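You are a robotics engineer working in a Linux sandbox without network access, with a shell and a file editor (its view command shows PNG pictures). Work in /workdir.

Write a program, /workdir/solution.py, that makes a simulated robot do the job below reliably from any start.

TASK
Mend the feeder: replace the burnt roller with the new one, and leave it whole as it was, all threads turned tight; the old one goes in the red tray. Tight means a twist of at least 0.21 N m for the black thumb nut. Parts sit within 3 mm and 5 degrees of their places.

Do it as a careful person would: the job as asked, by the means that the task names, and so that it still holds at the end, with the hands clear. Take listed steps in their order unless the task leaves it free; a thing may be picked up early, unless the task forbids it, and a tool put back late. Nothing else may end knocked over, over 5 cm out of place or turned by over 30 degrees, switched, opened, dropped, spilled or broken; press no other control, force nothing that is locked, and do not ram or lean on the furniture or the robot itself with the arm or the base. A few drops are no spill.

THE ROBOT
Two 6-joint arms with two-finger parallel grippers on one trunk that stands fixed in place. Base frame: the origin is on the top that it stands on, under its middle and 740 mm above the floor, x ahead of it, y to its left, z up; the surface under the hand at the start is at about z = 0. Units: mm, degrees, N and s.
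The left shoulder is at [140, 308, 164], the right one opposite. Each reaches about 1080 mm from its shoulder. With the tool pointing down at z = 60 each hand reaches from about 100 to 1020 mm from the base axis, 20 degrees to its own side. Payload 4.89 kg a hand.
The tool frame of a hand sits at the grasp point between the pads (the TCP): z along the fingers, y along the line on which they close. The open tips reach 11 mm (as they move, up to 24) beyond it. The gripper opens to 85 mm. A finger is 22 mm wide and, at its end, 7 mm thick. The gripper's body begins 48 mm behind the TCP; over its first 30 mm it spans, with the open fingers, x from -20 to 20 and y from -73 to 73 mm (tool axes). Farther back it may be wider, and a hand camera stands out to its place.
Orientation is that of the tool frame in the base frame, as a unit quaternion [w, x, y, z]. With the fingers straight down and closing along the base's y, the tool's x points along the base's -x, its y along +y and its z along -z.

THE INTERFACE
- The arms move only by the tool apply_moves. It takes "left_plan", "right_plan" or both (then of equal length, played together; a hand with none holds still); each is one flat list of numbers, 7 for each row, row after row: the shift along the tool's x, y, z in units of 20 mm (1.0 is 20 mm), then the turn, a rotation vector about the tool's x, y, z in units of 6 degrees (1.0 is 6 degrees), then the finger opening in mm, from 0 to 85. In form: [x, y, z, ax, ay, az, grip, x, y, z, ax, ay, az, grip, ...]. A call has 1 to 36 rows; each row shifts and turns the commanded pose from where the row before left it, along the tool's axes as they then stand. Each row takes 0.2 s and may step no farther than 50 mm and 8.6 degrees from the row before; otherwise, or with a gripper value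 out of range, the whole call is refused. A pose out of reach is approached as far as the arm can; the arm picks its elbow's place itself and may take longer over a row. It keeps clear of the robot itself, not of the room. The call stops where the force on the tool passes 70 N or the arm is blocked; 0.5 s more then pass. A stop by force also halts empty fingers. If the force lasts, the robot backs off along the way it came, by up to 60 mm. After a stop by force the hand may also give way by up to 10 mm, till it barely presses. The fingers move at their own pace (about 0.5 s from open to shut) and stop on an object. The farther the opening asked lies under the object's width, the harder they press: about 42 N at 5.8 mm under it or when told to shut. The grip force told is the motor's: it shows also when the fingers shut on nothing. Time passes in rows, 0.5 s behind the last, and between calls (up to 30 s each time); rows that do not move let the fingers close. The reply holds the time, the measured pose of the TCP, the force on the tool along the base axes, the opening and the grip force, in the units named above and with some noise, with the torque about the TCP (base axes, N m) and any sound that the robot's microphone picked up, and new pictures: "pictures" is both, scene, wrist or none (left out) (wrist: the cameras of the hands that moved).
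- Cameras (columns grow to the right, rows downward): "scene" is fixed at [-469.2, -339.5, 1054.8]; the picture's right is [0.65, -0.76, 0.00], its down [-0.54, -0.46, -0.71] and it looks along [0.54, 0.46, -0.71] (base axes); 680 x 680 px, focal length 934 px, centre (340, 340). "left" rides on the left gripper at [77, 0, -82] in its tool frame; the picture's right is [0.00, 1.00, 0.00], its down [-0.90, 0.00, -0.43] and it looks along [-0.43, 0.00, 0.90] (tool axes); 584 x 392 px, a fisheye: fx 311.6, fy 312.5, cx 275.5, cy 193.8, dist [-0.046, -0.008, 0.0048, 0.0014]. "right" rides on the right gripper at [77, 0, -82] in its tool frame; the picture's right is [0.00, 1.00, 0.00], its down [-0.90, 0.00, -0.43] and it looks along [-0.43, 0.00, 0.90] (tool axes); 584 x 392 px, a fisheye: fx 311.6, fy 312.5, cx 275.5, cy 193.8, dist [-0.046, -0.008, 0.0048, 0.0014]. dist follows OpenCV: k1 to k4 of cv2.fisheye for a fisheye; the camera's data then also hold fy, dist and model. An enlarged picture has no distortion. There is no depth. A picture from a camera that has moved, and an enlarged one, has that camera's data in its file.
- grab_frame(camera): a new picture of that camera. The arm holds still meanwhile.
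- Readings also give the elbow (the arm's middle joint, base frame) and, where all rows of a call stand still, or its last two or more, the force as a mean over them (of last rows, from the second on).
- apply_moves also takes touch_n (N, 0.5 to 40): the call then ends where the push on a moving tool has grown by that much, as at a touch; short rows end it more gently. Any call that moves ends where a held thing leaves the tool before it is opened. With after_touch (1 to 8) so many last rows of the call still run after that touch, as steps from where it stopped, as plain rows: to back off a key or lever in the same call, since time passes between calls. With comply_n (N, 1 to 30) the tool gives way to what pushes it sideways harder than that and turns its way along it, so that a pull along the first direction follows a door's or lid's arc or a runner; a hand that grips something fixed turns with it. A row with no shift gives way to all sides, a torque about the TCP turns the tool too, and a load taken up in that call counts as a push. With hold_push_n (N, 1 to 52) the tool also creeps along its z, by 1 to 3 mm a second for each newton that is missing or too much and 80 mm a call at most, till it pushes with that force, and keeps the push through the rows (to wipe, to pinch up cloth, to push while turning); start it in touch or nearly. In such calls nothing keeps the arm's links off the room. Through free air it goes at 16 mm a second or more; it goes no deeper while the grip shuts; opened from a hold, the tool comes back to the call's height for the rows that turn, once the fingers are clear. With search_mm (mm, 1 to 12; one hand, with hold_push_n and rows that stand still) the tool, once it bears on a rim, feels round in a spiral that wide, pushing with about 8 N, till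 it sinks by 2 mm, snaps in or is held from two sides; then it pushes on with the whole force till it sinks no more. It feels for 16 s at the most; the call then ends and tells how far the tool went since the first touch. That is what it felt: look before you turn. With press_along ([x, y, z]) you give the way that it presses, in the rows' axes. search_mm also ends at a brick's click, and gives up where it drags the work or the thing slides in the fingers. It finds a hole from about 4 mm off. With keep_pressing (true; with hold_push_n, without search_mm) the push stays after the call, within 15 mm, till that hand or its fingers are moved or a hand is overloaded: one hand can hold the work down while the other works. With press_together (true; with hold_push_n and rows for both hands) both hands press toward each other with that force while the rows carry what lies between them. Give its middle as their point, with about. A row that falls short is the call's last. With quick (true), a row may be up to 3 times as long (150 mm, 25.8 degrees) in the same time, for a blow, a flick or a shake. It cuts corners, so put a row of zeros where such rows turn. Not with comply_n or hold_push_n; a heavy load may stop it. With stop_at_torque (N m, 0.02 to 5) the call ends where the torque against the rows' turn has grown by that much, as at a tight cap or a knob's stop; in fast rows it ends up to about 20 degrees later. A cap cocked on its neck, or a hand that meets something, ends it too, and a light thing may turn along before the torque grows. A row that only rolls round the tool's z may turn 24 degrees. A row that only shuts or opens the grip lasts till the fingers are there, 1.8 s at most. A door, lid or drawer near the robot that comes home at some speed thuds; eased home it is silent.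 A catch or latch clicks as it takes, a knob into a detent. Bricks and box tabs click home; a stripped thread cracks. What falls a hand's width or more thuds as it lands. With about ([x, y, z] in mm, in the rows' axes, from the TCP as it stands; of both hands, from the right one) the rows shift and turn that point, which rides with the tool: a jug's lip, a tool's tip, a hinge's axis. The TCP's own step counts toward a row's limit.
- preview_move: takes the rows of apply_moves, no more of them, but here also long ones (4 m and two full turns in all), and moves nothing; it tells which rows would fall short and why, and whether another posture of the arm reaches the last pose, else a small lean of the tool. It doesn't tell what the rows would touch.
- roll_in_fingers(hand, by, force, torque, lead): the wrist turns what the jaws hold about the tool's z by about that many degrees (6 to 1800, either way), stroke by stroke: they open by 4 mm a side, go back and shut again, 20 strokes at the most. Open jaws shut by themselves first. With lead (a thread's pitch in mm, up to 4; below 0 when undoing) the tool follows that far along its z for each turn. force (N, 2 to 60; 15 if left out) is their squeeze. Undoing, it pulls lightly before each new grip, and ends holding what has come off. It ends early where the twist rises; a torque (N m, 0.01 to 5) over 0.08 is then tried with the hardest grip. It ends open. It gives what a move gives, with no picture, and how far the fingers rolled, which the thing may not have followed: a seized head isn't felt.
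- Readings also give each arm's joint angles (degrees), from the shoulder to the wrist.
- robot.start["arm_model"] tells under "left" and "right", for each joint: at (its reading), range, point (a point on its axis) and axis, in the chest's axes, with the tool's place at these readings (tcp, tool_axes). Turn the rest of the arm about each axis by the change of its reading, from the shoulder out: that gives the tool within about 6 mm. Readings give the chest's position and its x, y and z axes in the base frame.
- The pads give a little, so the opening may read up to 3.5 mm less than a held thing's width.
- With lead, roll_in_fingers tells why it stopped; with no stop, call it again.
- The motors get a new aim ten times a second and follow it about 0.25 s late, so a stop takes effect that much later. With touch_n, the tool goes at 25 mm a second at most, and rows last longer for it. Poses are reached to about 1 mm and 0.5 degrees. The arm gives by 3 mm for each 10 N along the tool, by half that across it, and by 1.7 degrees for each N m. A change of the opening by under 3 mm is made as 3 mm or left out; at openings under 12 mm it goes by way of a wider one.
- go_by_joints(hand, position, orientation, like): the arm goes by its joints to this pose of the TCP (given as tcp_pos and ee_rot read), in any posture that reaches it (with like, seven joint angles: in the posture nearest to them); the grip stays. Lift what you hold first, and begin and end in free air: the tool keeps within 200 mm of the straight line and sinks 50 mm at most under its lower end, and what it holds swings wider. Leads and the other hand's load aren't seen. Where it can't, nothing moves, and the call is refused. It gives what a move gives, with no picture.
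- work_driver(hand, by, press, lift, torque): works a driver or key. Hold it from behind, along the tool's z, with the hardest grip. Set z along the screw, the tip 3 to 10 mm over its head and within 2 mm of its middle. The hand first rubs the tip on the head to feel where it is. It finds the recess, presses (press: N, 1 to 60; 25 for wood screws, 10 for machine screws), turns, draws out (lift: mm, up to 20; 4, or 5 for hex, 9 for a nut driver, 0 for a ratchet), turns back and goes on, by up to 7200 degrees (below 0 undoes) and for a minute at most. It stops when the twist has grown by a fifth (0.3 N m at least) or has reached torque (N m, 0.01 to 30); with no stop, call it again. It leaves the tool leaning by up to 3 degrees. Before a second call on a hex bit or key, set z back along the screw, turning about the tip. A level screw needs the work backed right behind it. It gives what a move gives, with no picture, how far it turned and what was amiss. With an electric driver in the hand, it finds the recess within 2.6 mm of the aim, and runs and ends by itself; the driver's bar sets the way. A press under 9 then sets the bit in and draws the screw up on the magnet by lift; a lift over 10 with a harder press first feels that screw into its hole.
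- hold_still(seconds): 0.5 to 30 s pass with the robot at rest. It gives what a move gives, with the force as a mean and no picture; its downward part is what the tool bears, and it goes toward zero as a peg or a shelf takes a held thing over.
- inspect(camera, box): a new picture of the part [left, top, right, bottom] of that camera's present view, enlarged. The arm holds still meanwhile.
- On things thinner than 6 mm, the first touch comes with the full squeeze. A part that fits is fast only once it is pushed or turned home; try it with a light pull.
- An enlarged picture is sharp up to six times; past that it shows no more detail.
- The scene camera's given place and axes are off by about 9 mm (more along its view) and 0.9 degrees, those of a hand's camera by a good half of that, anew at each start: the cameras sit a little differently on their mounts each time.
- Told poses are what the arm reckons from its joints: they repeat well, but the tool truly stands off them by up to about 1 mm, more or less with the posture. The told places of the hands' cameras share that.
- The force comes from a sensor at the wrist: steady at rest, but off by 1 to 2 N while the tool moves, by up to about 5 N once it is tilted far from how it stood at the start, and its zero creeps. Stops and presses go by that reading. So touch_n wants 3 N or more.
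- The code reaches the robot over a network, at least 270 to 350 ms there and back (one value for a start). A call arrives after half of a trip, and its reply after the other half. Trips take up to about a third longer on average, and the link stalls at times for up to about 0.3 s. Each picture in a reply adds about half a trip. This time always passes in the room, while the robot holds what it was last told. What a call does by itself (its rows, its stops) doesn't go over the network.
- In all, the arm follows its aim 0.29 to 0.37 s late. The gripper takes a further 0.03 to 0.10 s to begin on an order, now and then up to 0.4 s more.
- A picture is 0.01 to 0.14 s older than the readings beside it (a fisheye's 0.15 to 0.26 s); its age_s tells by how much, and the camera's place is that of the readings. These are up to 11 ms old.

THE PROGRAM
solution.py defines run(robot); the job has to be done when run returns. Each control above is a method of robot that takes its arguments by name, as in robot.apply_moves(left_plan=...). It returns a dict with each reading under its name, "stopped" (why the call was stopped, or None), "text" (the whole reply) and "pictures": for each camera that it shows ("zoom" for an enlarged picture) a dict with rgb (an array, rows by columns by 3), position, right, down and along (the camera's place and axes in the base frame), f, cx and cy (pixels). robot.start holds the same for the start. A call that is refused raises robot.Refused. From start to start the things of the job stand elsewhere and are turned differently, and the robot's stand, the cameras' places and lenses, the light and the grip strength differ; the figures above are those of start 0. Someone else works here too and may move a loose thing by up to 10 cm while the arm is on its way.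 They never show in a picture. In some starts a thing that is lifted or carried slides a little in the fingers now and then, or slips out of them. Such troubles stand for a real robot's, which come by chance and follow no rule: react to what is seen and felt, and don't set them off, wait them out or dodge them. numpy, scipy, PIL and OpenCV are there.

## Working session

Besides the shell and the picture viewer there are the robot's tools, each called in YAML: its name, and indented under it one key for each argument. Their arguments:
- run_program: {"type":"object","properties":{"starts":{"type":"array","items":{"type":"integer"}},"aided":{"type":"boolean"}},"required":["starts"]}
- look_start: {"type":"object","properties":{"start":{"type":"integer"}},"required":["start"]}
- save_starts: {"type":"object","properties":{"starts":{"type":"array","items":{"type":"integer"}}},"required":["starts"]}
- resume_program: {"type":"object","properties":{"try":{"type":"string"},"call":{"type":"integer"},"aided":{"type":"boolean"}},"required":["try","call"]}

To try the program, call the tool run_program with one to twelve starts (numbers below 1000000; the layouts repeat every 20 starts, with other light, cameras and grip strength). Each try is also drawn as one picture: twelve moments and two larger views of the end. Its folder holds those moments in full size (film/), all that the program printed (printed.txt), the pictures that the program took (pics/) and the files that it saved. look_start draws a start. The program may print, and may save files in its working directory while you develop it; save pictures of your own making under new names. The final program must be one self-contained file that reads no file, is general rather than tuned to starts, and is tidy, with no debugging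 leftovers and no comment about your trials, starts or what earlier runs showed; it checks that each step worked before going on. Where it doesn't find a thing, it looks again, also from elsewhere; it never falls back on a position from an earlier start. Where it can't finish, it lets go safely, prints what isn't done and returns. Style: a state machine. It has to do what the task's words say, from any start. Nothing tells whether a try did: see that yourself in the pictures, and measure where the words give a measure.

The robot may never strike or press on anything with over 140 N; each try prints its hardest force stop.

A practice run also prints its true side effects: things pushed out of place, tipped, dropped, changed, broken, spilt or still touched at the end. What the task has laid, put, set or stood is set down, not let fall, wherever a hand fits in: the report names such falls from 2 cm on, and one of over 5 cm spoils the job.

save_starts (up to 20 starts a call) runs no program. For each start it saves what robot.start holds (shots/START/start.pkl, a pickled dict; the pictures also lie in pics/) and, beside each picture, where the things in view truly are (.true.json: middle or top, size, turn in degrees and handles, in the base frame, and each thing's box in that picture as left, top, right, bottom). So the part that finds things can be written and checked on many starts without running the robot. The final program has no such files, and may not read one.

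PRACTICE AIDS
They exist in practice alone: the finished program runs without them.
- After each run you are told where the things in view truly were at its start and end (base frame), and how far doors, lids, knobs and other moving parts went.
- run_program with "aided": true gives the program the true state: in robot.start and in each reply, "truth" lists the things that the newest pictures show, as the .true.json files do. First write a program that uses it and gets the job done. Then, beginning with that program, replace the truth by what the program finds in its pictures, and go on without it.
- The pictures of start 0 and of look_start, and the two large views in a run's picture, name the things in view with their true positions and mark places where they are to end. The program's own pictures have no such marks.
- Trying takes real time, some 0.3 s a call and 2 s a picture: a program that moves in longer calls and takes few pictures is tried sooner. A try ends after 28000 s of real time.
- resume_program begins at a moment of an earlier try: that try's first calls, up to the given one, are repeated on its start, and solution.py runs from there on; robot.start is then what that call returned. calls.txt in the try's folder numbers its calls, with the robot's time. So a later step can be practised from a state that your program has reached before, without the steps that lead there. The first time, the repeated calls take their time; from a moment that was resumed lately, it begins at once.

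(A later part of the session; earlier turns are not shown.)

```bash
cd /workdir && cat src/6_job.py
```

```text
# ------------------------------------------------------------------- the job

class State(Enum):
    SURVEY = auto()
    CALIBRATE = auto()
    NEXT = auto()
    IDENTIFY = auto()
    LOCATE = auto()
    UNSCREW = auto()
    PICK = auto()
    PARK = auto()
    SCRAP = auto()
    MOUNT = auto()
    PRESS = auto()
    TIGHTEN = auto()
    CHECK = auto()
    RECOVER = auto()
    GIVE_UP = auto()
    DONE = auto()


OVER_FEEDER = 130.0    # the foot of a load that passes over the feeder stays this high
NUT_OPENING = 38.0
PATIENCE = 40          # states that any one step may take


def grasp_on(kind, pose, yaw=0.0, tilt=0.0):
    """The tool's pose for taking a thing; a tilt below 0 brings the camera's side down."""
    lift = max(kind.tips, 2 + 14 * abs(math.sin(math.radians(tilt))))
    return pose @ shift(z=lift) @ turn(z=yaw) @ DOWN @ turn(y=tilt) @ shift(z=-tip_reach(kind.width))


class Job:
    """Each state is a method that returns the next one; a Setback leads to RECOVER."""

    def __init__(self, robot):
        self.feeder, self.leaflet, self.tray = Thing(FEEDER), Thing(LEAFLET), Thing(TRAY)
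        self.wall = Thing(WALL, Place.ROOM)
        self.nuts = [Thing(NUT, Place.FEEDER) for _ in range(2)]
        self.caps = [Thing(CAP, Place.FEEDER) for _ in range(2)]
        self.guard, self.bar, self.collar, self.old = (
            Thing(kind, Place.FEEDER) for kind in (GUARD, BAR, COLLAR, OLD_ROLLER))
        self.new = Thing(NEW_ROLLER)
        stack = [*self.nuts, self.guard, *self.caps, self.bar, self.collar]
        self.things = [self.feeder, self.leaflet, self.wall, self.tray, *stack, self.old, self.new]
        self.steps = ([(part, Place.TABLE) for part in stack] + [(self.old, Place.TRAY)]
                      + [(part, Place.FEEDER) for part in (self.new, *stack[::-1])])
        self.hands = [Hand(robot, name, self.things) for name in ("left", "right")]
        self.hands[0].other, self.hands[1].other = self.hands[1], self.hands[0]
        self.hand, self.refused = self.hands[0], robot.Refused
        self.table, self.views = Table(), []
        self.effort, self.resume = 0, State.SURVEY
        self.stroke, self.free_twist = 0, 0.0    # the room for turning a nut, and the twist with none

    @property
    def part(self):
        return self.steps[0][0]

    def run(self):
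        state = State.SURVEY
        while state is not State.DONE:
            try:
                state = getattr(self, state.name.lower())()
            except (Setback, self.refused) as trouble:
                print(f"Setback in {state.name}: {trouble}.")
                state = State.RECOVER
            self.effort += 1
            if self.effort > PATIENCE and state is not State.DONE:
                state = State.GIVE_UP

    # The states

    def survey(self):
        """Finds the feeder and the leaflet from high up, chooses a hand and moves the other away."""
        hands = sorted(self.hands, key=lambda hand: hand.side * hand.pose[1, 3])
        stances = [posture(hand.side, hand.aim) for hand in hands]
        for hand in hands:
            hand.move(at_height(hand.aim, 410), 35)
        for yaw, tilt in ((180, 25), (180, 0), (240, 10), (120, 10)):
            for hand in hands:
                hand.travel(shift(260, hand.side * 200, 410) @ turn(z=hand.side * yaw) @ DOWN @ turn(y=tilt))
                stances.append(posture(hand.side, hand.aim))
                self.look_round(hand)
            guard = best_of(match for view in self.views for match in find(GUARD, view, [], 88))
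            if guard is not None:
                break
        else:
            raise Setback("the feeder is nowhere to be seen")
        self.place_feeder(guard if guard[:2, 1] @ guard[:2, 3] > 0 else guard @ turn(z=180))
        self.leaflet.pose = find_leaflet(self.views, self.feeder.pose)
        self.place_wall(stances)
        self.hand = self.hands[0 if guard[1, 3] > 0 else 1]
        self.rest(self.hand.other)
        self.resume = State.CALIBRATE
        return State.CALIBRATE

    def calibrate(self):
        """Sees the guard from four sides, which fixes both the feeder's place and the camera's seat."""
        hand, close_ups = self.hand, []
        for roll, height in ((-135, 320), (-45, 180), (45, 320), (135, 180)):
            tools = [upright_tool(hand.side, raised(self.feeder.pose, height + more), roll) for more in (0, 60, 110)]
            if any(hand.clearance(tool, hand.surroundings()) > 12 and hand.travel(tool) for tool in tools):
                self.look_round(hand)
                close_ups.append(hand.zoom(self.guard.solids(), 15))
        if len(close_ups) < 3:
            raise Setback("the feeder cannot be seen from enough sides")
        for reaches, mount_doubt in (((16, 12, 8, 5), (6, 6, 6, 0.7, 0.7, 0.7)),
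                                     ((3, 2, 1.2, 0.8), (3, 3, 3, 0.5, 0.5, 0.5))):
            guard, support = fit(GUARD, self.guard.pose, close_ups, (10, 10, 0, 0, 0, 5), reaches,
                                 self.blockers(self.guard), mount_doubt)
            self.place_feeder(guard)
        if support < 0.6:
            hand.lens.mount, self.resume = np.eye(4), State.SURVEY
            raise Setback("the guard's outline does not fit the pictures")
        for thing in (self.tray, self.new):
            if not self.spot(thing, self.views):
                self.search(thing)
        self.resume, self.effort = State.NEXT, 0
        return State.NEXT

    def next(self):
        """Decides what the part whose turn it is still needs."""
        if not self.steps:
            return State.CHECK
        part, goal = self.steps[0]
        if part.pose is None:
            return State.IDENTIFY
        if part.place is Place.LOST:
            return State.LOCATE
        if part.place is Place.HAND:
            return {Place.TABLE: State.PARK, Place.TRAY: State.SCRAP, Place.FEEDER: State.MOUNT}[goal]
        if part.place is not goal:
            return State.UNSCREW if part.kind is NUT and part.place is Place.FEEDER else State.PICK
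        if goal is Place.FEEDER and part.kind in (NUT, CAP) and not part.fast:
            return State.TIGHTEN if part.kind is NUT else State.PRESS
        print(f"The {part.kind.name} is {goal.value}.")
        self.steps.pop(0)
        self.effort = 0
        return State.NEXT

    def identify(self):
        """Tells the burnt roller from the metal one by the colour of their tops."""
        hand, shafts = self.hand, [self.feeder.pose @ shift(u) for u in (-SHAFT, SHAFT)]
        tools = [raised(self.feeder.pose, 100) @ turn(z=yaw) @ DOWN for yaw in range(0, 360, 45)]
        for tool in hand.ranked(tools, skip=[self.feeder])[:4]:
            if hand.travel(hover(tool)):
                view = hand.zoom([apply(shaft, drum(22, (18, 66))) for shaft in shafts])
                brown = [view.sample(view.colour("brown"), view.pixels(apply(shaft, drum(18, (66,))))[None]).mean()
                         for shaft in shafts]
                if max(brown) > 2 * min(brown) + 0.15:
                    shaft = shafts[int(np.argmax(brown))]
                    self.old.pose = self.old.home = raised(shaft, PLATE_TOP)
                    self.collar.pose = self.collar.home = raised(self.old.pose, OLD_ROLLER.height)
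                    return State.NEXT
        raise Setback("it is not clear which roller is burnt")

    def locate(self):
        """Looks for a part that has fallen or been moved: on its own pins, then round about."""
        hand, part = self.hand, self.part
        hand.set_opening(85)
        if apart(part.pose, part.home) < 80 and self.sits_on_pins(part):
            part.place = Place.FEEDER
        else:
            self.search(part)
            part.place = Place.TABLE
        print(f"Found the {part.kind.name} {part.place.value}.")
        return State.NEXT

    def unscrew(self):
        """Turns a nut off stroke by stroke, with a light pull after each to feel whether it is free."""
        hand, nut = self.hand, self.part
        span = self.go_above_nut(nut, -1)
        if not self.confirm(nut, 3):
            raise Setback("the thumb nut is not on its stud")
        nut.home, weight = at_height(nut.pose, nut.home[2, 3]), hand.force[2]
        lag = (heading(nut.pose) - heading(hand.aim)) % 45
        grasp = grasp_on(NUT, nut.pose, heading(hand.aim) + lag - heading(nut.pose))
        self.go_down_on(grasp, NUT_OPENING)
        self.close_on(nut)
        for stroke in [span - lag] + [span] * math.ceil(11 * 360 / span):
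            poses = helix(hand.aim, -stroke, PITCH if hand.aim[2, 3] < grasp[2, 3] + 9 else 0)
            hand.play(poses + [raised(poses[-1], 2.5)] * 4)
            if hand.force[2] - weight > -3:
                self.take_up(nut, inverse(grasp) @ nut.pose)
                return State.NEXT
            self.grip_anew(poses[-1], span)
        raise Setback("the thumb nut does not come off")

    def pick(self):
        """Takes a part off the feeder or up from the table."""
        hand, part = self.hand, self.part
        grasp = self.reach_for(part)
        self.go_down_on(grasp, part.kind.opening)
        grip = inverse(grasp) @ part.pose
        if part.place is not Place.FEEDER and self.sight(part, 2.5) is None:
            raise Setback(f"the {part.kind.name} is no longer between the fingers")
        self.close_on(part)
        grip[::2, 3] = (inverse(hand.pose) @ part.pose)[::2, 3]
        if part.place is Place.FEEDER:
            held = hand.pose @ grip
            part.home = shift(*held[:2, 3], part.home[2, 3]) @ turn(z=heading(held))
            self.new.home = self.old.home
        self.take_up(part, grip)
        return State.NEXT

    def park(self):
        """Sets the part in the hand down on a bare piece of the table."""
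        hand, part = self.hand, self.hand.load
        for place in itertools.islice(self.bare_places(part.kind), 40):
            yaws = range(0, 360, 180 if part.kind.long else 30)
            places = [place @ turn(z=yaw) for yaw in yaws]
            if not hand.ranked([grasp_on(part.kind, place) for place in places], part.kind.opening):
                continue
            tool = hand.go_above(hand.ranked([place @ inverse(hand.grip) for place in places], part.kind.opening)[:3])
            if tool is not None and self.looks_bare(place, part.kind):
                self.set_down(tool, Place.TABLE)
                return State.NEXT
        raise Setback(f"there is no room for the {part.kind.name}")

    def scrap(self):
        """Stands the burnt roller in the tray, after a fresh look at where that is."""
        hand, part = self.hand, self.hand.load
        for _ in range(5):
            before = self.tray.pose
            tool = hand.go_above(self.ways_into_tray(hand.grip), 110)
            if tool is None:
                part.tilts = [tilt for tilt in (0, -15, -30, 15, 30)
                              if differences(grip := inverse(grasp_on(part.kind, np.eye(4), 0, tilt)), hand.grip)[1] > 5
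                              and next(self.ways_into_tray(grip), None) is not None]
                print("The burnt roller needs another grip to go into the tray.")
                return State.PARK
            if not self.confirm(self.tray, 12):
                self.search(self.tray)
            elif differences(before, self.tray.pose).max() < 4:
                self.set_down(tool, Place.TRAY)
                return State.NEXT
        raise Setback("the tray is not where it was seen")

    def mount(self):
        """Lowers a part over its pins until it sits."""
        hand, part = self.hand, self.hand.load
        if lean_of(hand.grip) < 177:
            return State.PARK
        height = OVER_FEEDER - part.home[2, 3]
        if part.kind is NUT:
            self.go_above_nut(part, 1, height)
            part.home = part.home @ turn(z=heading(hand.aim @ hand.grip) - heading(part.home))
        seat = part.home @ inverse(hand.grip)
        if not hand.travel(raised(seat, height), [seat]):
            raise Setback("there is no way to the feeder")
        self.free_twist = hand.twist
        if self.has_slid(part):
            print(f"The {part.kind.name} has slid in the fingers; taking it anew.")
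            return State.PARK
        self.thread_on(part, seat)
        if part.kind in (NUT, CAP):
            part.place, part.pose, hand.load = Place.FEEDER, part.home, None
        else:
            self.leave(part)
        return State.NEXT

    def press(self):
        """Pushes a cap home."""
        hand, cap = self.hand, self.part
        seat = grasp_on(CAP, cap.home)
        if abs(hand.gap - CAP.width) > 2:
            self.go_down_on(self.reach_for(cap), CAP.opening)
            self.close_on(cap)
        hand.move(raised(hand.aim, -22), 1, touch_n=33)
        left = hand.pose[2, 3] - seat[2, 3]
        if left > 1.5:
            raise Setback(f"the cap stays {left:.1f} mm too high")
        self.leave(cap)
        cap.fast = True
        return State.NEXT

    def tighten(self):
        """Runs a nut down its thread, slowly for the last of it, and turns it tight by the measured twist."""
        hand, nut = self.hand, self.part
        seat = grasp_on(NUT, nut.home)
        if abs(hand.gap - NUT.width) > 2:
            self.go_above_nut(nut, 1)
            self.free_twist = hand.twist
            self.go_down_on(at_height(hand.aim, seat[2, 3] + 0.5), NUT_OPENING)
            self.close_on(nut)
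        left = self.stroke
        for _ in range(math.ceil(12 * 360 / self.stroke)):
            start = hand.aim
            far = start[2, 3] - PITCH * left / 360 > seat[2, 3] + 0.8
            poses = [at_height(pose, max(pose[2, 3], seat[2, 3]))
                     for pose in helix(start, left, PITCH, 22.5 if far else 5)]
            if hand.play(poses, stop_at_torque=0.1) or hand.twist - self.free_twist > 0.1:
                left -= (heading(start) - heading(hand.aim) + 10) % 360 - 10
                left -= self.turn_tight(left)
                if hand.twist - self.free_twist > TIGHT:
                    self.leave(nut)
                    nut.fast = True
                    return State.NEXT
            else:
                left = 0
            back = 45 * math.floor((self.stroke - left) / 45 + 0.01)
            self.grip_anew(shift(*(seat - hand.aim)[:2, 3]) @ hand.aim, -back)
            left += back
        raise Setback("the thumb nut does not get tight")

    def check(self):
        """Looks the finished work over and takes the hand away."""
        hand = self.hand
        hand.set_opening(85)
        for thing in (self.guard, *self.nuts, self.old):
            tools = [grasp_on(thing.kind, thing.pose, yaw) for yaw in range(0, 360, 45)]
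            hand.go_above(hand.ranked([raised(tool, 40) for tool in tools], skip=[self.feeder]))
            if not self.confirm(thing, 2.5 if thing.place is Place.FEEDER else 12):
                print(f"Not confirmed: the {thing.kind.name} {thing.place.value}.")
        hand.travel(at_height(hand.aim, 300))
< truncated lines 318-356 >
...s = carried(back, np.vstack([arm_balls(stance) for stance in stances if stance]))
        top = apply(back, self.table.cells[self.table.room_at(self.table.cells) > 20])
        self.wall.pose = self.feeder.pose @ shift(y=np.append(top[:, 1], arms[:, 1] + arms[:, 3]).max() + 5)

    def rest(self, hand):
        """Moves an arm high up over the table and as far from the feeder as there is room for."""
        obstacles = hand.surroundings()
        rests = [upright_tool(hand.side, base_of(hand.side) @ turn(z=azimuth) @ shift(radius, 0, 560), 0)
                 for azimuth in range(-90, 91, 5) for radius in (290, 340, 400)]
        rests = [rest for rest in rests if hand.clearance(rest, obstacles) > 3]
        rests.sort(key=lambda rest: -min(self.table.room_at(rest[:3, 3]), 120) - min(apart(rest, self.feeder.pose), 600))
        if not any(hand.travel(rest) for rest in rests[:8]):
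            raise Setback("the idle arm cannot get out of the way")

    def look_round(self, hand):
        self.views.append(hand.look())
        self.table.add(self.views[-1])

    def blockers(self, thing, same=None):
        """The solids that may hide some of a thing."""
        solids = self.hand.load.kind.at(self.hand.pose @ self.hand.grip) if self.hand.load else []
        others = [other for other in self.things if other not in (thing, same) and other.pose is not None]
        if thing.place is not Place.FEEDER:
            return solids + [solid for other in others for solid in other.solids()
                             if other.place is Place.TABLE and (thing.place, other) != (Place.TRAY, self.tray)]
        top = thing.pose[2, 3] + (3 if thing is self.guard else thing.kind.height)
        pins = [drum(5, (top, z), (side * u, 0), 12) for side in (-1, 1)
                for u, z in ((STUD, STUD_TOP), (SHAFT, SHAFT_TOP))
                if z > top and not (thing is self.guard and u == SHAFT)]
        return ([apply(self.feeder.pose, pin) for pin in pins]
                + [solid for other in others for solid in other.solids()
                   if other.place is Place.FEEDER and other.pose[2, 3] >= thing.pose[2, 3]
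                   and (other.kind is NUT or other.kind is thing.kind)])

    def sight(self, thing, doubt):
        """Takes a close look at a thing and returns its pose; None if it is not there."""
        view = self.hand.zoom(thing.solids(), doubt + 4)
        pose, support = fit_standing(thing.kind, thing.pose, view, self.blockers(thing), doubt)
        return pose if support > 0.5 else None

    def confirm(self, thing, doubt):
        pose = self.sight(thing, doubt)
        if pose is not None:
            thing.pose = pose
        return pose is not None

    def sits_on_pins(self, part):
        """Looks whether a part is at its home, or held up a little over it, and corrects its pose."""
        hand, seated = self.hand, Thing(part.kind, Place.FEEDER)
        seated.pose = part.home
        if apart(hand.aim, part.home) > 5 or hand.aim[2, 3] > part.home[2, 3] + 160:
            tools = [grasp_on(part.kind, raised(part.home, 10), yaw) for yaw in (0, 180)]
            hand.go_above(hand.ranked(tools, skip=[self.feeder]))
        view = hand.zoom(seated.solids(), 14)
        doubt = (0.4, 0.4, 4, 0, 0, 10 if part.kind.period else 0)
        seeds = [raised(part.home, z) @ turn(z=yaw) for z in (0, 6) for yaw in (range(0, 45, 15) if part.kind is NUT else [0])]
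        pose, support = max((fit(part.kind, seed, [view], doubt, (3, 2, 1.5, 1, 0.7), self.blockers(seated, part))
                             for seed in seeds), key=lambda result: result[1])
        if support > 0.5:
            part.pose = pose
        return support > 0.5

    def spot(self, thing, views):
        pose = best_of(match for view in views for match in find(thing.kind, view, self.blockers(thing)))
        if pose is not None:
            if thing.pose is not None and thing.kind.long and abs(wrap(heading(pose) - heading(thing.pose))) > 90:
                pose = pose @ turn(z=180)
            thing.pose = pose
        return pose is not None

    def search(self, thing):
        """Looks for a thing round where it was last seen, and then all round the feeder."""
        hand = self.hand
        places = [] if thing.pose is None else [thing.pose @ shift(*off) for off in ((0, 0), (120, 0), (-120, 0))]
        places += [self.feeder.pose @ shift(u, v) for u in (0, 250, -250, 480, -480) for v in (-150, 120)]
        for place in places:
            tools = [shift(*place[:2, 3], 230) @ turn(z=yaw) @ DOWN @ turn(y=tilt)
                     for yaw in range(0, 360, 45) for tilt in (15, -10)]
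            if any(hand.travel(hover(tool)) for tool in hand.ranked(tools)[:2]) and self.spot(thing, [hand.look()]):
                return
        raise Setback(f"the {thing.kind.name} is nowhere to be seen")

    def has_slid(self, part):
        """Compares the part in the hand with how it was taken."""
        hand = self.hand
        held = hand.pose @ hand.grip
        doubt = (4, 0.5, 4, 0.5, 6, 10 if part.kind is NUT else 0.5)
        pose, support = fit(part.kind, held, [hand.zoom(part.kind.at(held), 6)], doubt, (5, 3, 1.5, 1, 0.7))
        step = step_between(held, pose)
        return support < 0.3 or abs(step[0]) > 1.5 or abs(step[2]) > 2.5 or abs(step[4]) > 3

    # Taking things

    def grasps(self, part):
        """The clear ways to take a part, by tilt; a long one is always taken the same way round."""
        hand, kind = self.hand, part.kind
        mounted = part.place is Place.FEEDER
        yaws = range(0, 360, 180 if mounted or kind.long else kind.period or 15)
        if kind.long and not mounted:
            yaws = [0]
        for tilt in [0] if mounted else part.tilts or (0, -10, 10, -20, 20, -30, 30, -40):
            yield from hand.ranked([grasp_on(kind, part.pose, yaw, tilt) for yaw in yaws], kind.opening,
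                                   [part, self.feeder] if mounted else [part])[:3]

    def reach_for(self, part):
        """Hovers over a part, following it if it has been moved, and returns the pose to take it in."""
        hand = self.hand
        hand.set_opening(part.kind.opening)
        for _ in range(5):
            grasp = hand.go_above(self.grasps(part))
            if grasp is None:
                if part.place is not Place.FEEDER:
                    self.search(part)
                raise Setback(f"the {part.kind.name} cannot be reached")
            part.pose = before = part.pose @ turn(z=heading(grasp) - heading(part.pose))
            if self.confirm(part, 2.5 if part.place is Place.FEEDER else 12):
                grasp = part.pose @ inverse(before) @ grasp
                if apart(before, part.pose) < 6 and posture(hand.side, grasp):
                    return grasp
            elif part.place is Place.FEEDER:
                raise Setback(f"the {part.kind.name} is not on the feeder")
            else:
                break
        part.place = Place.LOST
        raise Setback(f"the {part.kind.name} is not where it was seen")

    def go_down_on(self, grasp, opening):
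        hand = self.hand
        hand.play(line(hand.aim, hover(grasp, 75), 15), [opening] * len(line(hand.aim, hover(grasp, 75), 15)))
        if hand.play(line(hand.aim, hover(grasp, 20), 5) + line(hover(grasp, 20), grasp, 5), touch_n=8):
            raise Setback("the fingers met something on the way down")

    def close_on(self, part):
        self.hand.set_opening(0)
        if abs(self.hand.gap - part.kind.width) > 2.5:
            raise Setback(f"the fingers closed to {self.hand.gap} mm, not on the {part.kind.name}")

    def take_up(self, part, grip):
        """Lifts the part in the fingers clear of what it stood on."""
        hand, mounted = self.hand, part.place is Place.FEEDER
        hand.load, hand.grip, part.place, part.fast = part, grip, Place.HAND, False
        if not mounted:
            hand.play(line(hand.aim, raised(hand.aim, 20), 7) + line(raised(hand.aim, 20), hover(hand.aim, 60), 14))
        elif hand.move(raised(hand.aim, OVER_FEEDER - (hand.aim @ grip)[2, 3]), 4, touch_n=40):
            hand.let_go(part.kind.opening)
            part.place, part.pose = Place.FEEDER, part.home
            raise Setback(f"the {part.kind.name} sticks")

    # Putting things down

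    def bare_places(self, kind):
        """Places on the table with room for a part, the handiest first."""
        hand, places, costs = self.hand, [], []
        spots = self.table.cells[::2, ::2].reshape(-1, 3)
        reach = np.linalg.norm(spots - base_of(hand.side)[:3, 3], axis=1)
        past_trunk = np.linalg.norm(np.linspace(spots, self.feeder.pose[:3, 3], 12), axis=2).min(0)
        spots = spots[(reach > 270) & (reach < 720) & (past_trunk > 150) & (self.table.room_at(spots) > 40)]
        for yaw in heading(self.feeder.pose) + np.arange(0, 180, 30 if kind.long else 180):
            balls = carried(turn(z=yaw), load_balls(kind)) + np.pad(spots, ((0, 0), (0, 1)))[:, None]
            room = np.minimum(self.table.room_at(balls) - kind.width / 2,
                              distances(balls.reshape(-1, 4), hand.surroundings()).reshape(balls.shape[:2])).min(1)
            places += [(spot, yaw) for spot in spots[room > 35]]
            costs += list((np.linalg.norm(spots - self.feeder.pose[:3, 3], axis=1)
                           - 2 * np.minimum(room, 70))[room > 35])
        tried = []
        for index in np.argsort(costs):
            spot, yaw = places[index]
            if all(np.linalg.norm(spot - other) > 35 for other in tried):
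                tried.append(spot)
                yield shift(*spot) @ turn(z=yaw)

    def looks_bare(self, place, kind):
        """Checks from above that nothing has come to lie where a part is to go."""
        hand = self.hand
        shown, green = self.table.read(hand.look(), [apply(hand.pose @ hand.grip, 1.15 * s) for s in kind.solids])
        local = np.abs(apply(inverse(place), self.table.cells))
        shown &= (local[..., 0] < kind.length / 2 + 15) & (local[..., 1] < kind.width / 2 + 15)
        return (shown & ~green).sum() < 4 + 0.1 * shown.sum()

    def ways_into_tray(self, grip):
        for offsets in (((0, 0),), [(x, y) for x in (-18, 18) for y in (-8, 8)],
                        [(x, y) for x in (-33, 33) for y in (-16, 0, 16)]):
            yield from self.hand.ranked([self.tray.pose @ shift(x, y, TRAY_FLOOR) @ turn(z=yaw) @ inverse(grip)
                                         for x, y in offsets for yaw in range(0, 360, 15)], OLD_ROLLER.opening)[:4]

    def set_down(self, tool, place):
        """Lowers the load until it stands, lets go and checks that it has stayed there."""
        hand, part = self.hand, self.hand.load
        touched = (hand.play(line(hand.aim, hover(tool, 20), 5) + line(hover(tool, 20), raised(tool, 6), 3), touch_n=6)
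                   or hand.move(raised(tool, -5), 1, touch_n=4))
        if not touched or hand.pose[2, 3] - tool[2, 3] > 18:
            raise Setback(f"the {part.kind.name} found no footing")
        hand.let_go(part.kind.opening)
        stood = tool @ hand.grip
        part.place, part.pose = place, shift(*stood[:3, 3]) @ turn(z=heading(stood))
        hand.play(line(hand.aim, hover(tool, 20), 8) + line(hover(tool, 20), hover(tool), 20))
        if not self.confirm(part, 12):
            part.place = Place.LOST

    def thread_on(self, part, seat):
        """Feels a part onto its pins, trying a little to each side wherever it sticks."""
        hand = self.hand
        top = STUD_TOP if part.kind.long or part.kind is NUT else SHAFT_TOP
        entry = top - part.home[2, 3] + 3
        slack = {NUT: 10.0, CAP: 6.5}.get(part.kind, 1.5)
        offsets = [(0, 0)] + [(radius * math.cos(a), radius * math.sin(a))
                              for radius in (1.2, 2.4) for a in np.arange(6) * np.pi / 3 + radius]
        hand.move(raised(seat, entry), 5, touch_n=8)
        for offset in offsets:
            goal = shift(*offset) @ seat
            if offset != (0, 0):
                hand.move(at_height(goal, hand.pose[2, 3] + 2.5), 2)
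            hand.move(raised(goal, -4), 2, touch_n=7 if part.kind.long else 5)
            if hand.pose[2, 3] - seat[2, 3] < slack:
                return
        raise Setback(f"the {part.kind.name} does not go onto its pins")

    def leave(self, part):
        """Lets go of a part on the feeder, rises and checks that it sits where it belongs."""
        hand = self.hand
        hand.let_go(NUT_OPENING if part.kind is NUT else part.kind.opening)
        part.place, part.pose = Place.FEEDER, part.home
        hand.move(hover(hand.aim), 15)
        if not self.sits_on_pins(part) or differences(part.pose, part.home)[0] > 2:
            print(f"The {part.kind.name} does not look seated.")

    # Turning nuts

    def go_above_nut(self, nut, sense, height=90.0):
        """Hovers at the start of the longest clear stroke (1 tightens) and returns its angle."""
        hand = self.hand
        obstacles, grasp = hand.surroundings([self.feeder]), grasp_on(NUT, nut.home)
        rolls = np.arange(-165, 166, 7.5)
        room = np.array([min(hand.clearance(upright_tool(hand.side, raised(grasp, z), roll), obstacles, NUT_OPENING)
                             for z in (0, 20, 50, 90)) for roll in rolls])
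        for span in (315, 270, 225, 180, 135, 90, 45):
            least = np.lib.stride_tricks.sliding_window_view(np.minimum(room, 20), round(span / 7.5) + 1).min(1)
            first = int(np.argmax(least - 0.01 * np.abs(rolls[:len(least)] + span / 2)))
            tool = upright_tool(hand.side, grasp, rolls[first] + (span if sense < 0 else 0))
            if least[first] > 0 and hand.travel(raised(tool, height), [tool, *helix(tool, sense * span)]):
                self.stroke = span
                return span
        raise Setback("there is no room to turn the thumb nut")

    def grip_anew(self, pose, angle):
        """Opens on a nut, rolls back and closes again."""
        back = helix(pose, angle)
        self.hand.play([pose] * 4 + back + back[-1:] * 3,
                       [0] * 3 + [NUT_OPENING] * (len(back) + 3) + [0])
        if abs(self.hand.gap - NUT.width) > 2.5:
            raise Setback("the thumb nut is no longer between the fingers")

    def turn_tight(self, room):
        """Turns on in small steps until the twist is enough or the room is used up; returns the angle."""
        hand, turned = self.hand, 0.0
        while (missing := TIGHT - (hand.twist - self.free_twist)) >= 0 and turned < min(room, 90) - 1:
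            angle = min(np.clip(missing / 0.035, 2.5, 8), room - turned)
            hand.play(helix(hand.aim, angle, 0, 3))
            turned += angle
        return turned


def best_of(matches):
    score, pose = max(matches, key=lambda match: match[0], default=(0, None))
    return pose if score > 0.35 else None


def run(robot):
    Job(robot).run()
```

```bash
cd /workdir && sed -n 312,360p src/6_job.py; cat src/5_hand.py
```

```text
        for thing in (self.guard, *self.nuts, self.old):
            tools = [grasp_on(thing.kind, thing.pose, yaw) for yaw in range(0, 360, 45)]
            hand.go_above(hand.ranked([raised(tool, 40) for tool in tools], skip=[self.feeder]))
            if not self.confirm(thing, 2.5 if thing.place is Place.FEEDER else 12):
                print(f"Not confirmed: the {thing.kind.name} {thing.place.value}.")
        hand.travel(at_height(hand.aim, 300))
        print("The feeder is mended.")
        return State.DONE

    def recover(self):
        """Brings the hand back into free air, with its load if it still has it."""
        hand, part = self.hand, self.hand.load
        if hand.has_lost_load():
            fell = hand.pose @ hand.grip
            part.place, part.pose, hand.load = Place.LOST, shift(*fell[:2, 3]) @ turn(z=heading(fell)), None
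        elif not part and hand.opening < hand.gap - 3:
            hand.set_opening(hand.gap + 10)
        hand.move(hover(hand.aim, max(0.0, 185 - hand.aim[2, 3])), 5, touch_n=30)
        return State.PARK if hand.load else self.resume

    def give_up(self):
        """Lets go safely and tells what is left."""
        for last_act in (self.recover, lambda: self.hand.load and self.park(),
                         lambda: self.hand.travel(at_height(self.hand.aim, 300))):
            try:
                last_act()
            except (Setback, self.refused) as trouble:
                print(f"While letting go: {trouble}.")
        for part, goal in self.steps:
            print(f"Not done: the {part.kind.name} {goal.value}.")
        return State.DONE

    # Finding things

    def place_feeder(self, guard):
        self.feeder.pose = at_height(guard, 0)
        seats = [(self.guard, 0, 88), (self.bar, 0, 78), (self.nuts[0], -STUD, 91), (self.nuts[1], STUD, 91),
                 (self.caps[0], -SHAFT, 88), (self.caps[1], SHAFT, 88)]
        for part, u, z in seats:
            part.pose = part.home = self.feeder.pose @ shift(u, 0, z)

    def place_wall(self, stances):
        """Takes the room to end just behind the farthest that has been seen bare or an arm has been."""
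        back = inverse(self.feeder.pose)
        arms = carried(back, np.vstack([arm_balls(stance) for stance in stances if stance]))
        top = apply(back, self.table.cells[self.table.room_at(self.table.cells) > 20])
        self.wall.pose = self.feeder.pose @ shift(y=np.append(top[:, 1], arms[:, 1] + arms[:, 3]).max() + 5)

    def rest(self, hand):


# ------------------------------------------------------------------ the hand

class Setback(Exception):
    """A step did not go as meant; the job may still be saved."""


class Hand:
    """One arm with its gripper and camera.

    Rows are steps from the commanded pose, which no reading tells. So aim keeps track of it by
    dead reckoning, and a Kalman filter, with doubt as its covariance, trims it by the readings.
    """

    SCATTER = np.diag(np.repeat([0.45, 0.25], 3) ** 2)    # of the tool about the commanded pose

    def __init__(self, robot, name, things):
        self.robot, self.name, self.things = robot, name, things
        self.side = 1 if name == "left" else -1
        self.other = None
        self.load, self.grip = None, None    # the thing held, and its pose in the tool's frame
        self.barred = []                     # poses at which the arm has met something unseen
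        self.lens = Lens()
        self.read(robot.start)
        self.aim, self.doubt, self.opening = self.pose, self.SCATTER, min(self.gap, 85.0)
        self.camera = View(robot.start["pictures"][name], self.lens, self.pose)

    def read(self, reply):
        w, x, y, z = reply[f"{self.name}_ee_rot"]
        self.pose = shift(*reply[f"{self.name}_tcp_pos"])
        self.pose[:3, :3] = Rotation.from_quat([x, y, z, w]).as_matrix()
        self.force = np.array(reply.get(f"{self.name}_mean force") or reply[f"{self.name}_force"], float)
        self.twist = reply[f"{self.name}_torque"][2]
        self.gap = reply[f"{self.name}_finger_gap"]

    def has_lost_load(self):
        return self.load is not None and self.gap < self.load.kind.width - 4

    # Moving

    def plan(self, poses, openings):
        """The rows that lead through the poses, rounded as the robot rounds them, and their true path."""
        path, rows = [self.aim], []
        for pose, opening in zip(poses, openings):
            step = step_between(path[-1], pose)
            if abs(step[5]) > 8.5:
                step[[0, 1, 3, 4]] = 0
            step = np.append(step[:3].round(1), step[3:].round(2))
            rows += [*step / (20, 20, 20, 6, 6, 6), opening]
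            path.append(nudged(path[-1], step))
        return {f"{self.name}_plan": [float(value) for value in rows]}, path

    def advance(self, aim):
        change = inverse(aim) @ self.aim
        spin, lever = change[:3, :3], np.radians(change[:3, 3])
        carry = np.block([[spin, np.cross(lever, spin.T).T], [0 * spin, spin]])
        self.aim, self.doubt = aim, carry @ self.doubt @ carry.T + 0.02 * self.SCATTER

    def trim(self):
        gain = self.doubt @ inverse(self.doubt + self.SCATTER)
        self.aim = nudged(self.aim, gain @ step_between(self.aim, self.pose))
        self.doubt = self.doubt - gain @ self.doubt

    def play(self, poses, openings=None, **limits):
        """Goes through the poses, one to a row; tells whether a touch or a twist ended it early."""
        openings = openings or [self.opening] * len(poses)
        for first in range(0, len(poses), 36):
            rows, path = self.plan(poses[first:first + 36], openings[first:])
            reply = self.robot.apply_moves(**rows, **limits)
            self.read(reply)
            stopped, self.opening = reply["stopped"], openings[first:first + 36][-1]
            if stopped:
                legs = [(a, step_between(a, b)) for a, b in zip(path, path[1:])]
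                reached, step = min(((nudged(a, step * share), step) for a, step in legs
                                     for share in np.linspace(0, 1, 12)),
                                    key=lambda place: differences(place[0], self.pose).sum())
                self.advance(reached)
                self.doubt = self.doubt + np.outer(step, step) / (step @ step + 1e-6)
            else:
                self.advance(path[-1])
            astray = differences(self.aim, self.pose).max() > 7 + 3 * math.sqrt(self.doubt.trace())
            if astray or "measured" in (stopped or ""):
                self.aim, self.doubt = self.pose, self.SCATTER
            if self.has_lost_load():
                raise Setback(f"the {self.load.kind.name} slipped out of the fingers")
            if astray or (stopped and not limits):
                raise Setback(f"the {self.name} arm did not get there: {stopped or 'it fell short'}")
            if stopped:
                return True
        return False

    def move(self, goal, stride=20.0, **limits):
        return self.play(line(self.aim, goal, stride), **limits)

    def set_opening(self, opening):
        self.play([self.aim], [min(opening, 85.0)])

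    def let_go(self, opening):
        self.load = None
        self.set_opening(opening)

    # Keeping clear

    def surroundings(self, skip=()):
        """Everything but this arm, its load, and the things in skip."""
        obstacles = list(TRUNK)
        for thing in self.things:
            if thing.pose is not None and thing.place in (Place.TABLE, Place.TRAY, Place.ROOM) and thing not in skip:
                obstacles += obstacles_of(thing)
        stance = posture(self.other.side, self.other.aim)
        if stance:
            obstacles += own_obstacles(self.other.side, stance)
            obstacles += [rod(*stance.forearm, 65), rod(stance.forearm[1], stance.wrist[0], 65),
                          rod(*apply(self.other.aim, [(0, 0, 25), (0, 0, -300)]), 110)]
        return obstacles

    def clearance(self, tool, obstacles, gap=None):
        """How much room the arm, the hand and its load have in this pose; below 0 they have none."""
        stance = posture(self.side, tool)
        balls = carried(tool, hand_balls(gap or self.gap))
        if (stance is None or (balls[:, 2] - balls[:, 3]).min() < 0
                or any(differences(tool, pose).max() < 25 for pose in self.barred)):
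            return -math.inf
        if self.load:
            balls = np.vstack([balls, carried(tool @ self.grip, load_balls(self.load.kind))])
        return min(distances(balls, obstacles + own_obstacles(self.side, stance)).min(),
                   distances(arm_balls(stance), obstacles).min(), stance.span - TIGHTEST_FOLD)

    def can_reach(self, poses):
        """Asks the robot, which knows its own body best."""
        poses = poses[::-math.ceil(len(poses) / 36)][::-1]
        reply = self.robot.preview_move(**self.plan(poses, [self.opening] * len(poses))[0])
        return "every row is in reach" in reply["text"]

    def routes(self, goal):
        """Ways to a pose that keep clear of everything, the lowest first."""
        obstacles = self.surroundings()
        margin = np.clip(min(self.clearance(pose, obstacles) for pose in (self.aim, goal)) - 3, -8, 10)

        def clear(poses):
            return all(self.clearance(pose, obstacles) >= margin for pose in poses)

        for height in (0, 150, 190, 250, 320, 400):
            up, over = (at_height(pose, max(height, pose[2, 3])) for pose in (self.aim, goal))
            rise, fall = line(self.aim, up), line(over, goal)
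            if not clear([over, *rise, *fall]):
                return
            for bulge in (0, 70, -70, 150, -150) if height > 150 else (0,):
                if clear(across := sweep(self.side, up, over, bulge)):
                    yield rise + across + fall

    def travel(self, goal, beyond=()):
        """Goes to a pose from which those beyond can be reached; False if there is no way."""
        for poses in itertools.islice(self.routes(goal), 3):
            if self.can_reach(poses + list(beyond)):
                trail = [self.aim, *poses]
                try:
                    self.play(poses)
                except Setback:
                    if not self.has_lost_load():
                        self.back_off(trail)
                    raise
                self.trim()
                return True
        return False

    def back_off(self, trail):
        """Returns a few rows along the way it came, and shuns the place where it was stopped."""
        self.barred.append(self.aim)
        reached = int(np.argmin([differences(pose, self.aim).sum() for pose in trail]))
        way = [self.aim, *trail[max(0, reached - 4):max(1, reached)][::-1]]
        self.play([pose for a, b in zip(way, way[1:]) for pose in line(a, b)])

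    def ranked(self, tools, gap=None, skip=()):
        """Those of the poses that are clear, also from above, the roomiest and nearest first."""
        obstacles, now, merits = self.surroundings(skip), posture(self.side, self.aim), []
        for tool in tools:
            room = min(self.clearance(pose, obstacles, gap) for pose in (tool, hover(tool, 45), hover(tool)))
            if room > 0 and abs(roll := posture(self.side, tool).roll) < ROLL_LIMIT - 8:
                merits.append((min(room, 20) - 0.04 * abs(roll - (now.roll if now else 0)), tool))
        return [tool for _, tool in sorted(merits, key=lambda merit: -merit[0])]

    def go_above(self, tools, height=90.0):
        """Hovers over the first of the poses that the arm can get to, and returns it; else None."""
        for tool in itertools.islice(tools, 16):
            if self.travel(hover(tool, height), line(hover(tool, height), tool)):
                return tool
        return None

    # Looking

    def look(self):
        picture = self.robot.grab_frame(camera=self.name)["pictures"][self.name]
        return View(picture, self.lens, self.pose, self.gap)

    def zoom(self, solids, margin=12.0):
        """An enlarged picture of the part of the present view that holds these solids."""
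        camera, points = self.camera.moved(self.pose), np.vstack(solids)
        pixels = camera.pixels(points)
        low, high = pixels.min(0), pixels.max(0)
        half = np.clip((high - low).max() / 2 + margin * camera.scale(points.mean(0)), 35, 190)
        middle = np.clip((low + high) / 2, half, np.array([camera.width, camera.height]) - half)
        box = [int(value) for value in (*(middle - half), *(middle + half))]
        picture = self.robot.inspect(camera=self.name, box=box)["pictures"]["zoom"]
        view = View(picture, self.lens, self.pose, self.gap)
        view.shrink(min(1.0, 5 / view.scale(points.mean(0))))
        return view


def hover(tool, height=90.0):
    """The pose from which the tool comes in: along its axis, and straight down at the last."""
    return raised(tool, min(height, 20)) @ shift(z=min(0, 20 - height))
```

```bash
cd /workdir && cat src/1_shapes.py src/2_parts.py
```

```text
"""Mends the feeder: strips it, swaps the burnt roller for the new one and builds it up again.

The hand nearer to the feeder does the work while the other keeps out of the way. Things are
found by laying their known outlines on the hand camera's pictures, every route is checked
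against a model of the room, and every contact is felt for. Job is the state machine.
"""
import copy
import itertools
import math
from collections import namedtuple
from enum import Enum, auto

import cv2
import numpy as np
from scipy.spatial.transform import Rotation

# ------------------------------------------------------------------ geometry
# A pose is a 4 x 4 matrix. Lengths are mm, angles degrees.


def shift(x=0.0, y=0.0, z=0.0):
    pose = np.eye(4)
    pose[:3, 3] = x, y, z
    return pose


def turn(x=0.0, y=0.0, z=0.0):
    pose = np.eye(4)
    pose[:3, :3] = Rotation.from_rotvec([x, y, z], degrees=True).as_matrix()
    return pose


DOWN = turn(x=180)    # a tool that points straight down, with its camera toward +x


def inverse(pose):
    return np.linalg.inv(pose)


def apply(pose, points):
    return np.asarray(points, float) @ pose[:3, :3].T + pose[:3, 3]


def spin_of(pose):
    return Rotation.from_matrix(pose[:3, :3]).as_rotvec(degrees=True)


def step_between(a, b):
    """The shift and the turn, in a's axes, that lead from a to b."""
    change = inverse(a) @ b
    return np.append(change[:3, 3], spin_of(change))


def nudged(pose, step):
    """The pose shifted by step[:3] and turned by step[3:], in its own axes."""
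    return pose @ shift(*step[:3]) @ turn(*step[3:])


def differences(a, b):
    """The distance and the angle between two poses."""
    return np.linalg.norm(step_between(a, b).reshape(2, 3), axis=1)


def apart(a, b):
    """The distance between two poses, seen from above."""
    return float(np.hypot(*(a[:2, 3] - b[:2, 3])))


def raised(pose, by):
    return shift(z=by) @ pose


def at_height(pose, z):
    return raised(pose, z - pose[2, 3])


def heading(pose):
    return math.degrees(math.atan2(pose[1, 0], pose[0, 0]))


def lean_of(pose):
    """The angle between a pose's z axis and straight up."""
    return math.degrees(math.acos(np.clip(pose[2, 2], -1, 1)))


def wrap(angle, period=360.0):
    return (angle + period / 2) % period - period / 2


def line(start, goal, stride=30.0):
    """Evenly spaced poses from just after start up to goal."""
    step, (length, angle) = step_between(start, goal), differences(start, goal)
    count = max(1, math.ceil(length / stride - 1e-6), math.ceil(angle / 8))
    return [nudged(start, step * k / count) for k in range(1, count + 1)]


def helix(start, angle, lead=0.0, stride=22.5):
    """Poses that roll round start's z axis and advance along it by lead for each full turn."""
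    count = max(1, math.ceil(abs(angle) / stride - 1e-6))
    return [start @ turn(z=part) @ shift(z=lead * part / 360) for part in angle * np.arange(1, count + 1) / count]


def block(xs, ys, zs):
    return np.array([(x, y, z) for x in xs for y in ys for z in zs], float)


def drum(radius, zs, at=(0.0, 0.0), sides=40):
    a = np.arange(sides) * 2 * np.pi / sides
    return np.array([(at[0] + radius * c, at[1] + radius * s, z)
                     for z in zs for c, s in zip(np.cos(a), np.sin(a))])


def tip_reach(gap):
    """How far the finger tips stand beyond the grasp point at this opening."""
    return float(np.interp(gap, [0, 22, 29, 34, 43, 60, 72, 85],
                           [24.3, 24.1, 23.7, 23.3, 22.1, 19.1, 15.7, 10.8]))


def finger_solids(gap):
    """What the gripper hides from its own camera, in the tool's frame."""
    tip, solids = tip_reach(gap), [block((-20, 20), (-40, 40), (-75, -48))]
    for side in (-1, 1):
        def across(*outward):
            return [side * (gap / 2 + distance) for distance in outward]
        solids.append(block((-11.5, 11.5), across(0, 8), (tip - 38, tip + 0.3)))
        solids.append(block((-8, 8), across(6, 15), (tip - 38, tip - 4)))
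        solids.append(np.vstack([block((-18, 18), across(3, 32), (tip - 50, tip - 38)),
                                 block((-20, 20), (side * 12, side * 75), (-55,))]))
    return solids


# ---------------------------------------------------------------- the things

class Kind:
    """The look of a thing, as convex solids in a frame that sits in the middle of its foot.

    period is the turn after which it looks the same (0 if it is round), tips the height over
    its foot at which the finger tips hold it, and holes the rims that show in its top. A drab
    thing is told from its background by contrast as much as by colour.
    """

    def __init__(self, name, colour, solids, period=0, tips=2.0, holes=(), drab=0.0):
        self.name, self.colour, self.solids, self.period = name, colour, solids, period
        self.tips, self.holes, self.drab = tips, holes, drab
        self.length, self.width, self.height = np.ptp(np.vstack(solids), axis=0)
        self.long = period == 180
        self.opening = self.width + 16

    def at(self, pose):
        return [apply(pose, solid) for solid in self.solids]


STUD, STUD_TOP = 92.0, 106.0      # the feeder's studs: how far from its middle, and how high
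SHAFT, SHAFT_TOP = 22.25, 98.0    # the rollers' shafts
PLATE_TOP, TRAY_FLOOR = 18.0, 4.0
PITCH = 1.25
TIGHT = 0.30                      # N m; well over what is asked, well under what the thread bears

NUT = Kind("thumb nut", "black",
           [drum(13.6, (4, 18), sides=24)]
           + [drum(4.5, (4, 18), (10.5 * math.cos(a), 10.5 * math.sin(a)), 24)
              for a in (np.arange(8) + 0.5) * np.pi / 4]
           + [drum(6.5, (0, 4), sides=12)], period=45, tips=3.3, holes=[drum(4.2, (18,))], drab=0.3)
GUARD = Kind("guard", "orange",
             [block((side * 43, side * 108), (-22, 22), (0, 3)) for side in (-1, 1)]
             + [block((side * 43, side * 46), (-22, 22), (0, 24)) for side in (-1, 1)]
             + [block((-46, 46), (-22, 22), (21, 24))], period=180, tips=8.0,
             holes=[drum(4.5, (3,), (u, 0)) for u in (-STUD, STUD)])
CAP = Kind("cap", "blue", [np.vstack([drum(11, (0, 10)), drum(10.5, (14,))])], drab=0.3)
BAR = Kind("bridge bar", "grey", [block((-108, 108), (-17, 17), (0, 10))], period=180, tips=2.5, drab=0.4,
           holes=[drum(r, (10,), (side * u, 0)) for r, u in ((4.5, STUD), (5.5, SHAFT)) for side in (-1, 1)])
COLLAR = Kind("collar", "brass", [drum(12, (0, 12))], drab=0.3)
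OLD_ROLLER, NEW_ROLLER = (
    Kind(name, colour, [drum(21.5, (0.5, 47.5)), drum(5, (0, 48), sides=8)], tips=26.0,
         holes=[drum(11, (48,))], drab=drab)
    for name, colour, drab in (("burnt roller", "brown", 0.5), ("new roller", "tan", 0.0)))
TRAY = Kind("red tray", "red",
            [np.vstack([drum(radius, (z,), (x, y), 16) for radius, z in ((6, 0), (9.5, 35))
                        for x in (-55, 55) for y in (-40, 40)])], period=180)
FEEDER = Kind("feeder", "grey", [block((-125, 125), (-55, 55), (0, PLATE_TOP)),
                                 block((-108, 108), (-23, 23), (PLATE_TOP, 112))], period=180)
LEAFLET = Kind("leaflet", "white",
               [np.vstack([block((-210, 210), (-96.5, 96.5), (0,)), block((-210, 210), (40,), (265,))])],
               period=360)
WALL = Kind("wall", "white", [block((-2000, 2000), (0, 200), (-700, 2000))], period=360)


class Place(Enum):
    FEEDER = "on the feeder"
    TABLE = "on the table"
    TRAY = "in the red tray"
    HAND = "in the hand"
    LOST = "somewhere else"
    ROOM = "part of the room"


class Thing:
    """One thing: where it was last seen, and its home on the feeder if it has one."""

    def __init__(self, kind, place=Place.TABLE):
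        self.kind, self.place = kind, place
        self.pose = self.home = None
        self.fast = False
        self.tilts = None    # the tilts of the tool that it has to be taken with, if not just any

    def solids(self):
        return self.kind.at(self.pose)
```

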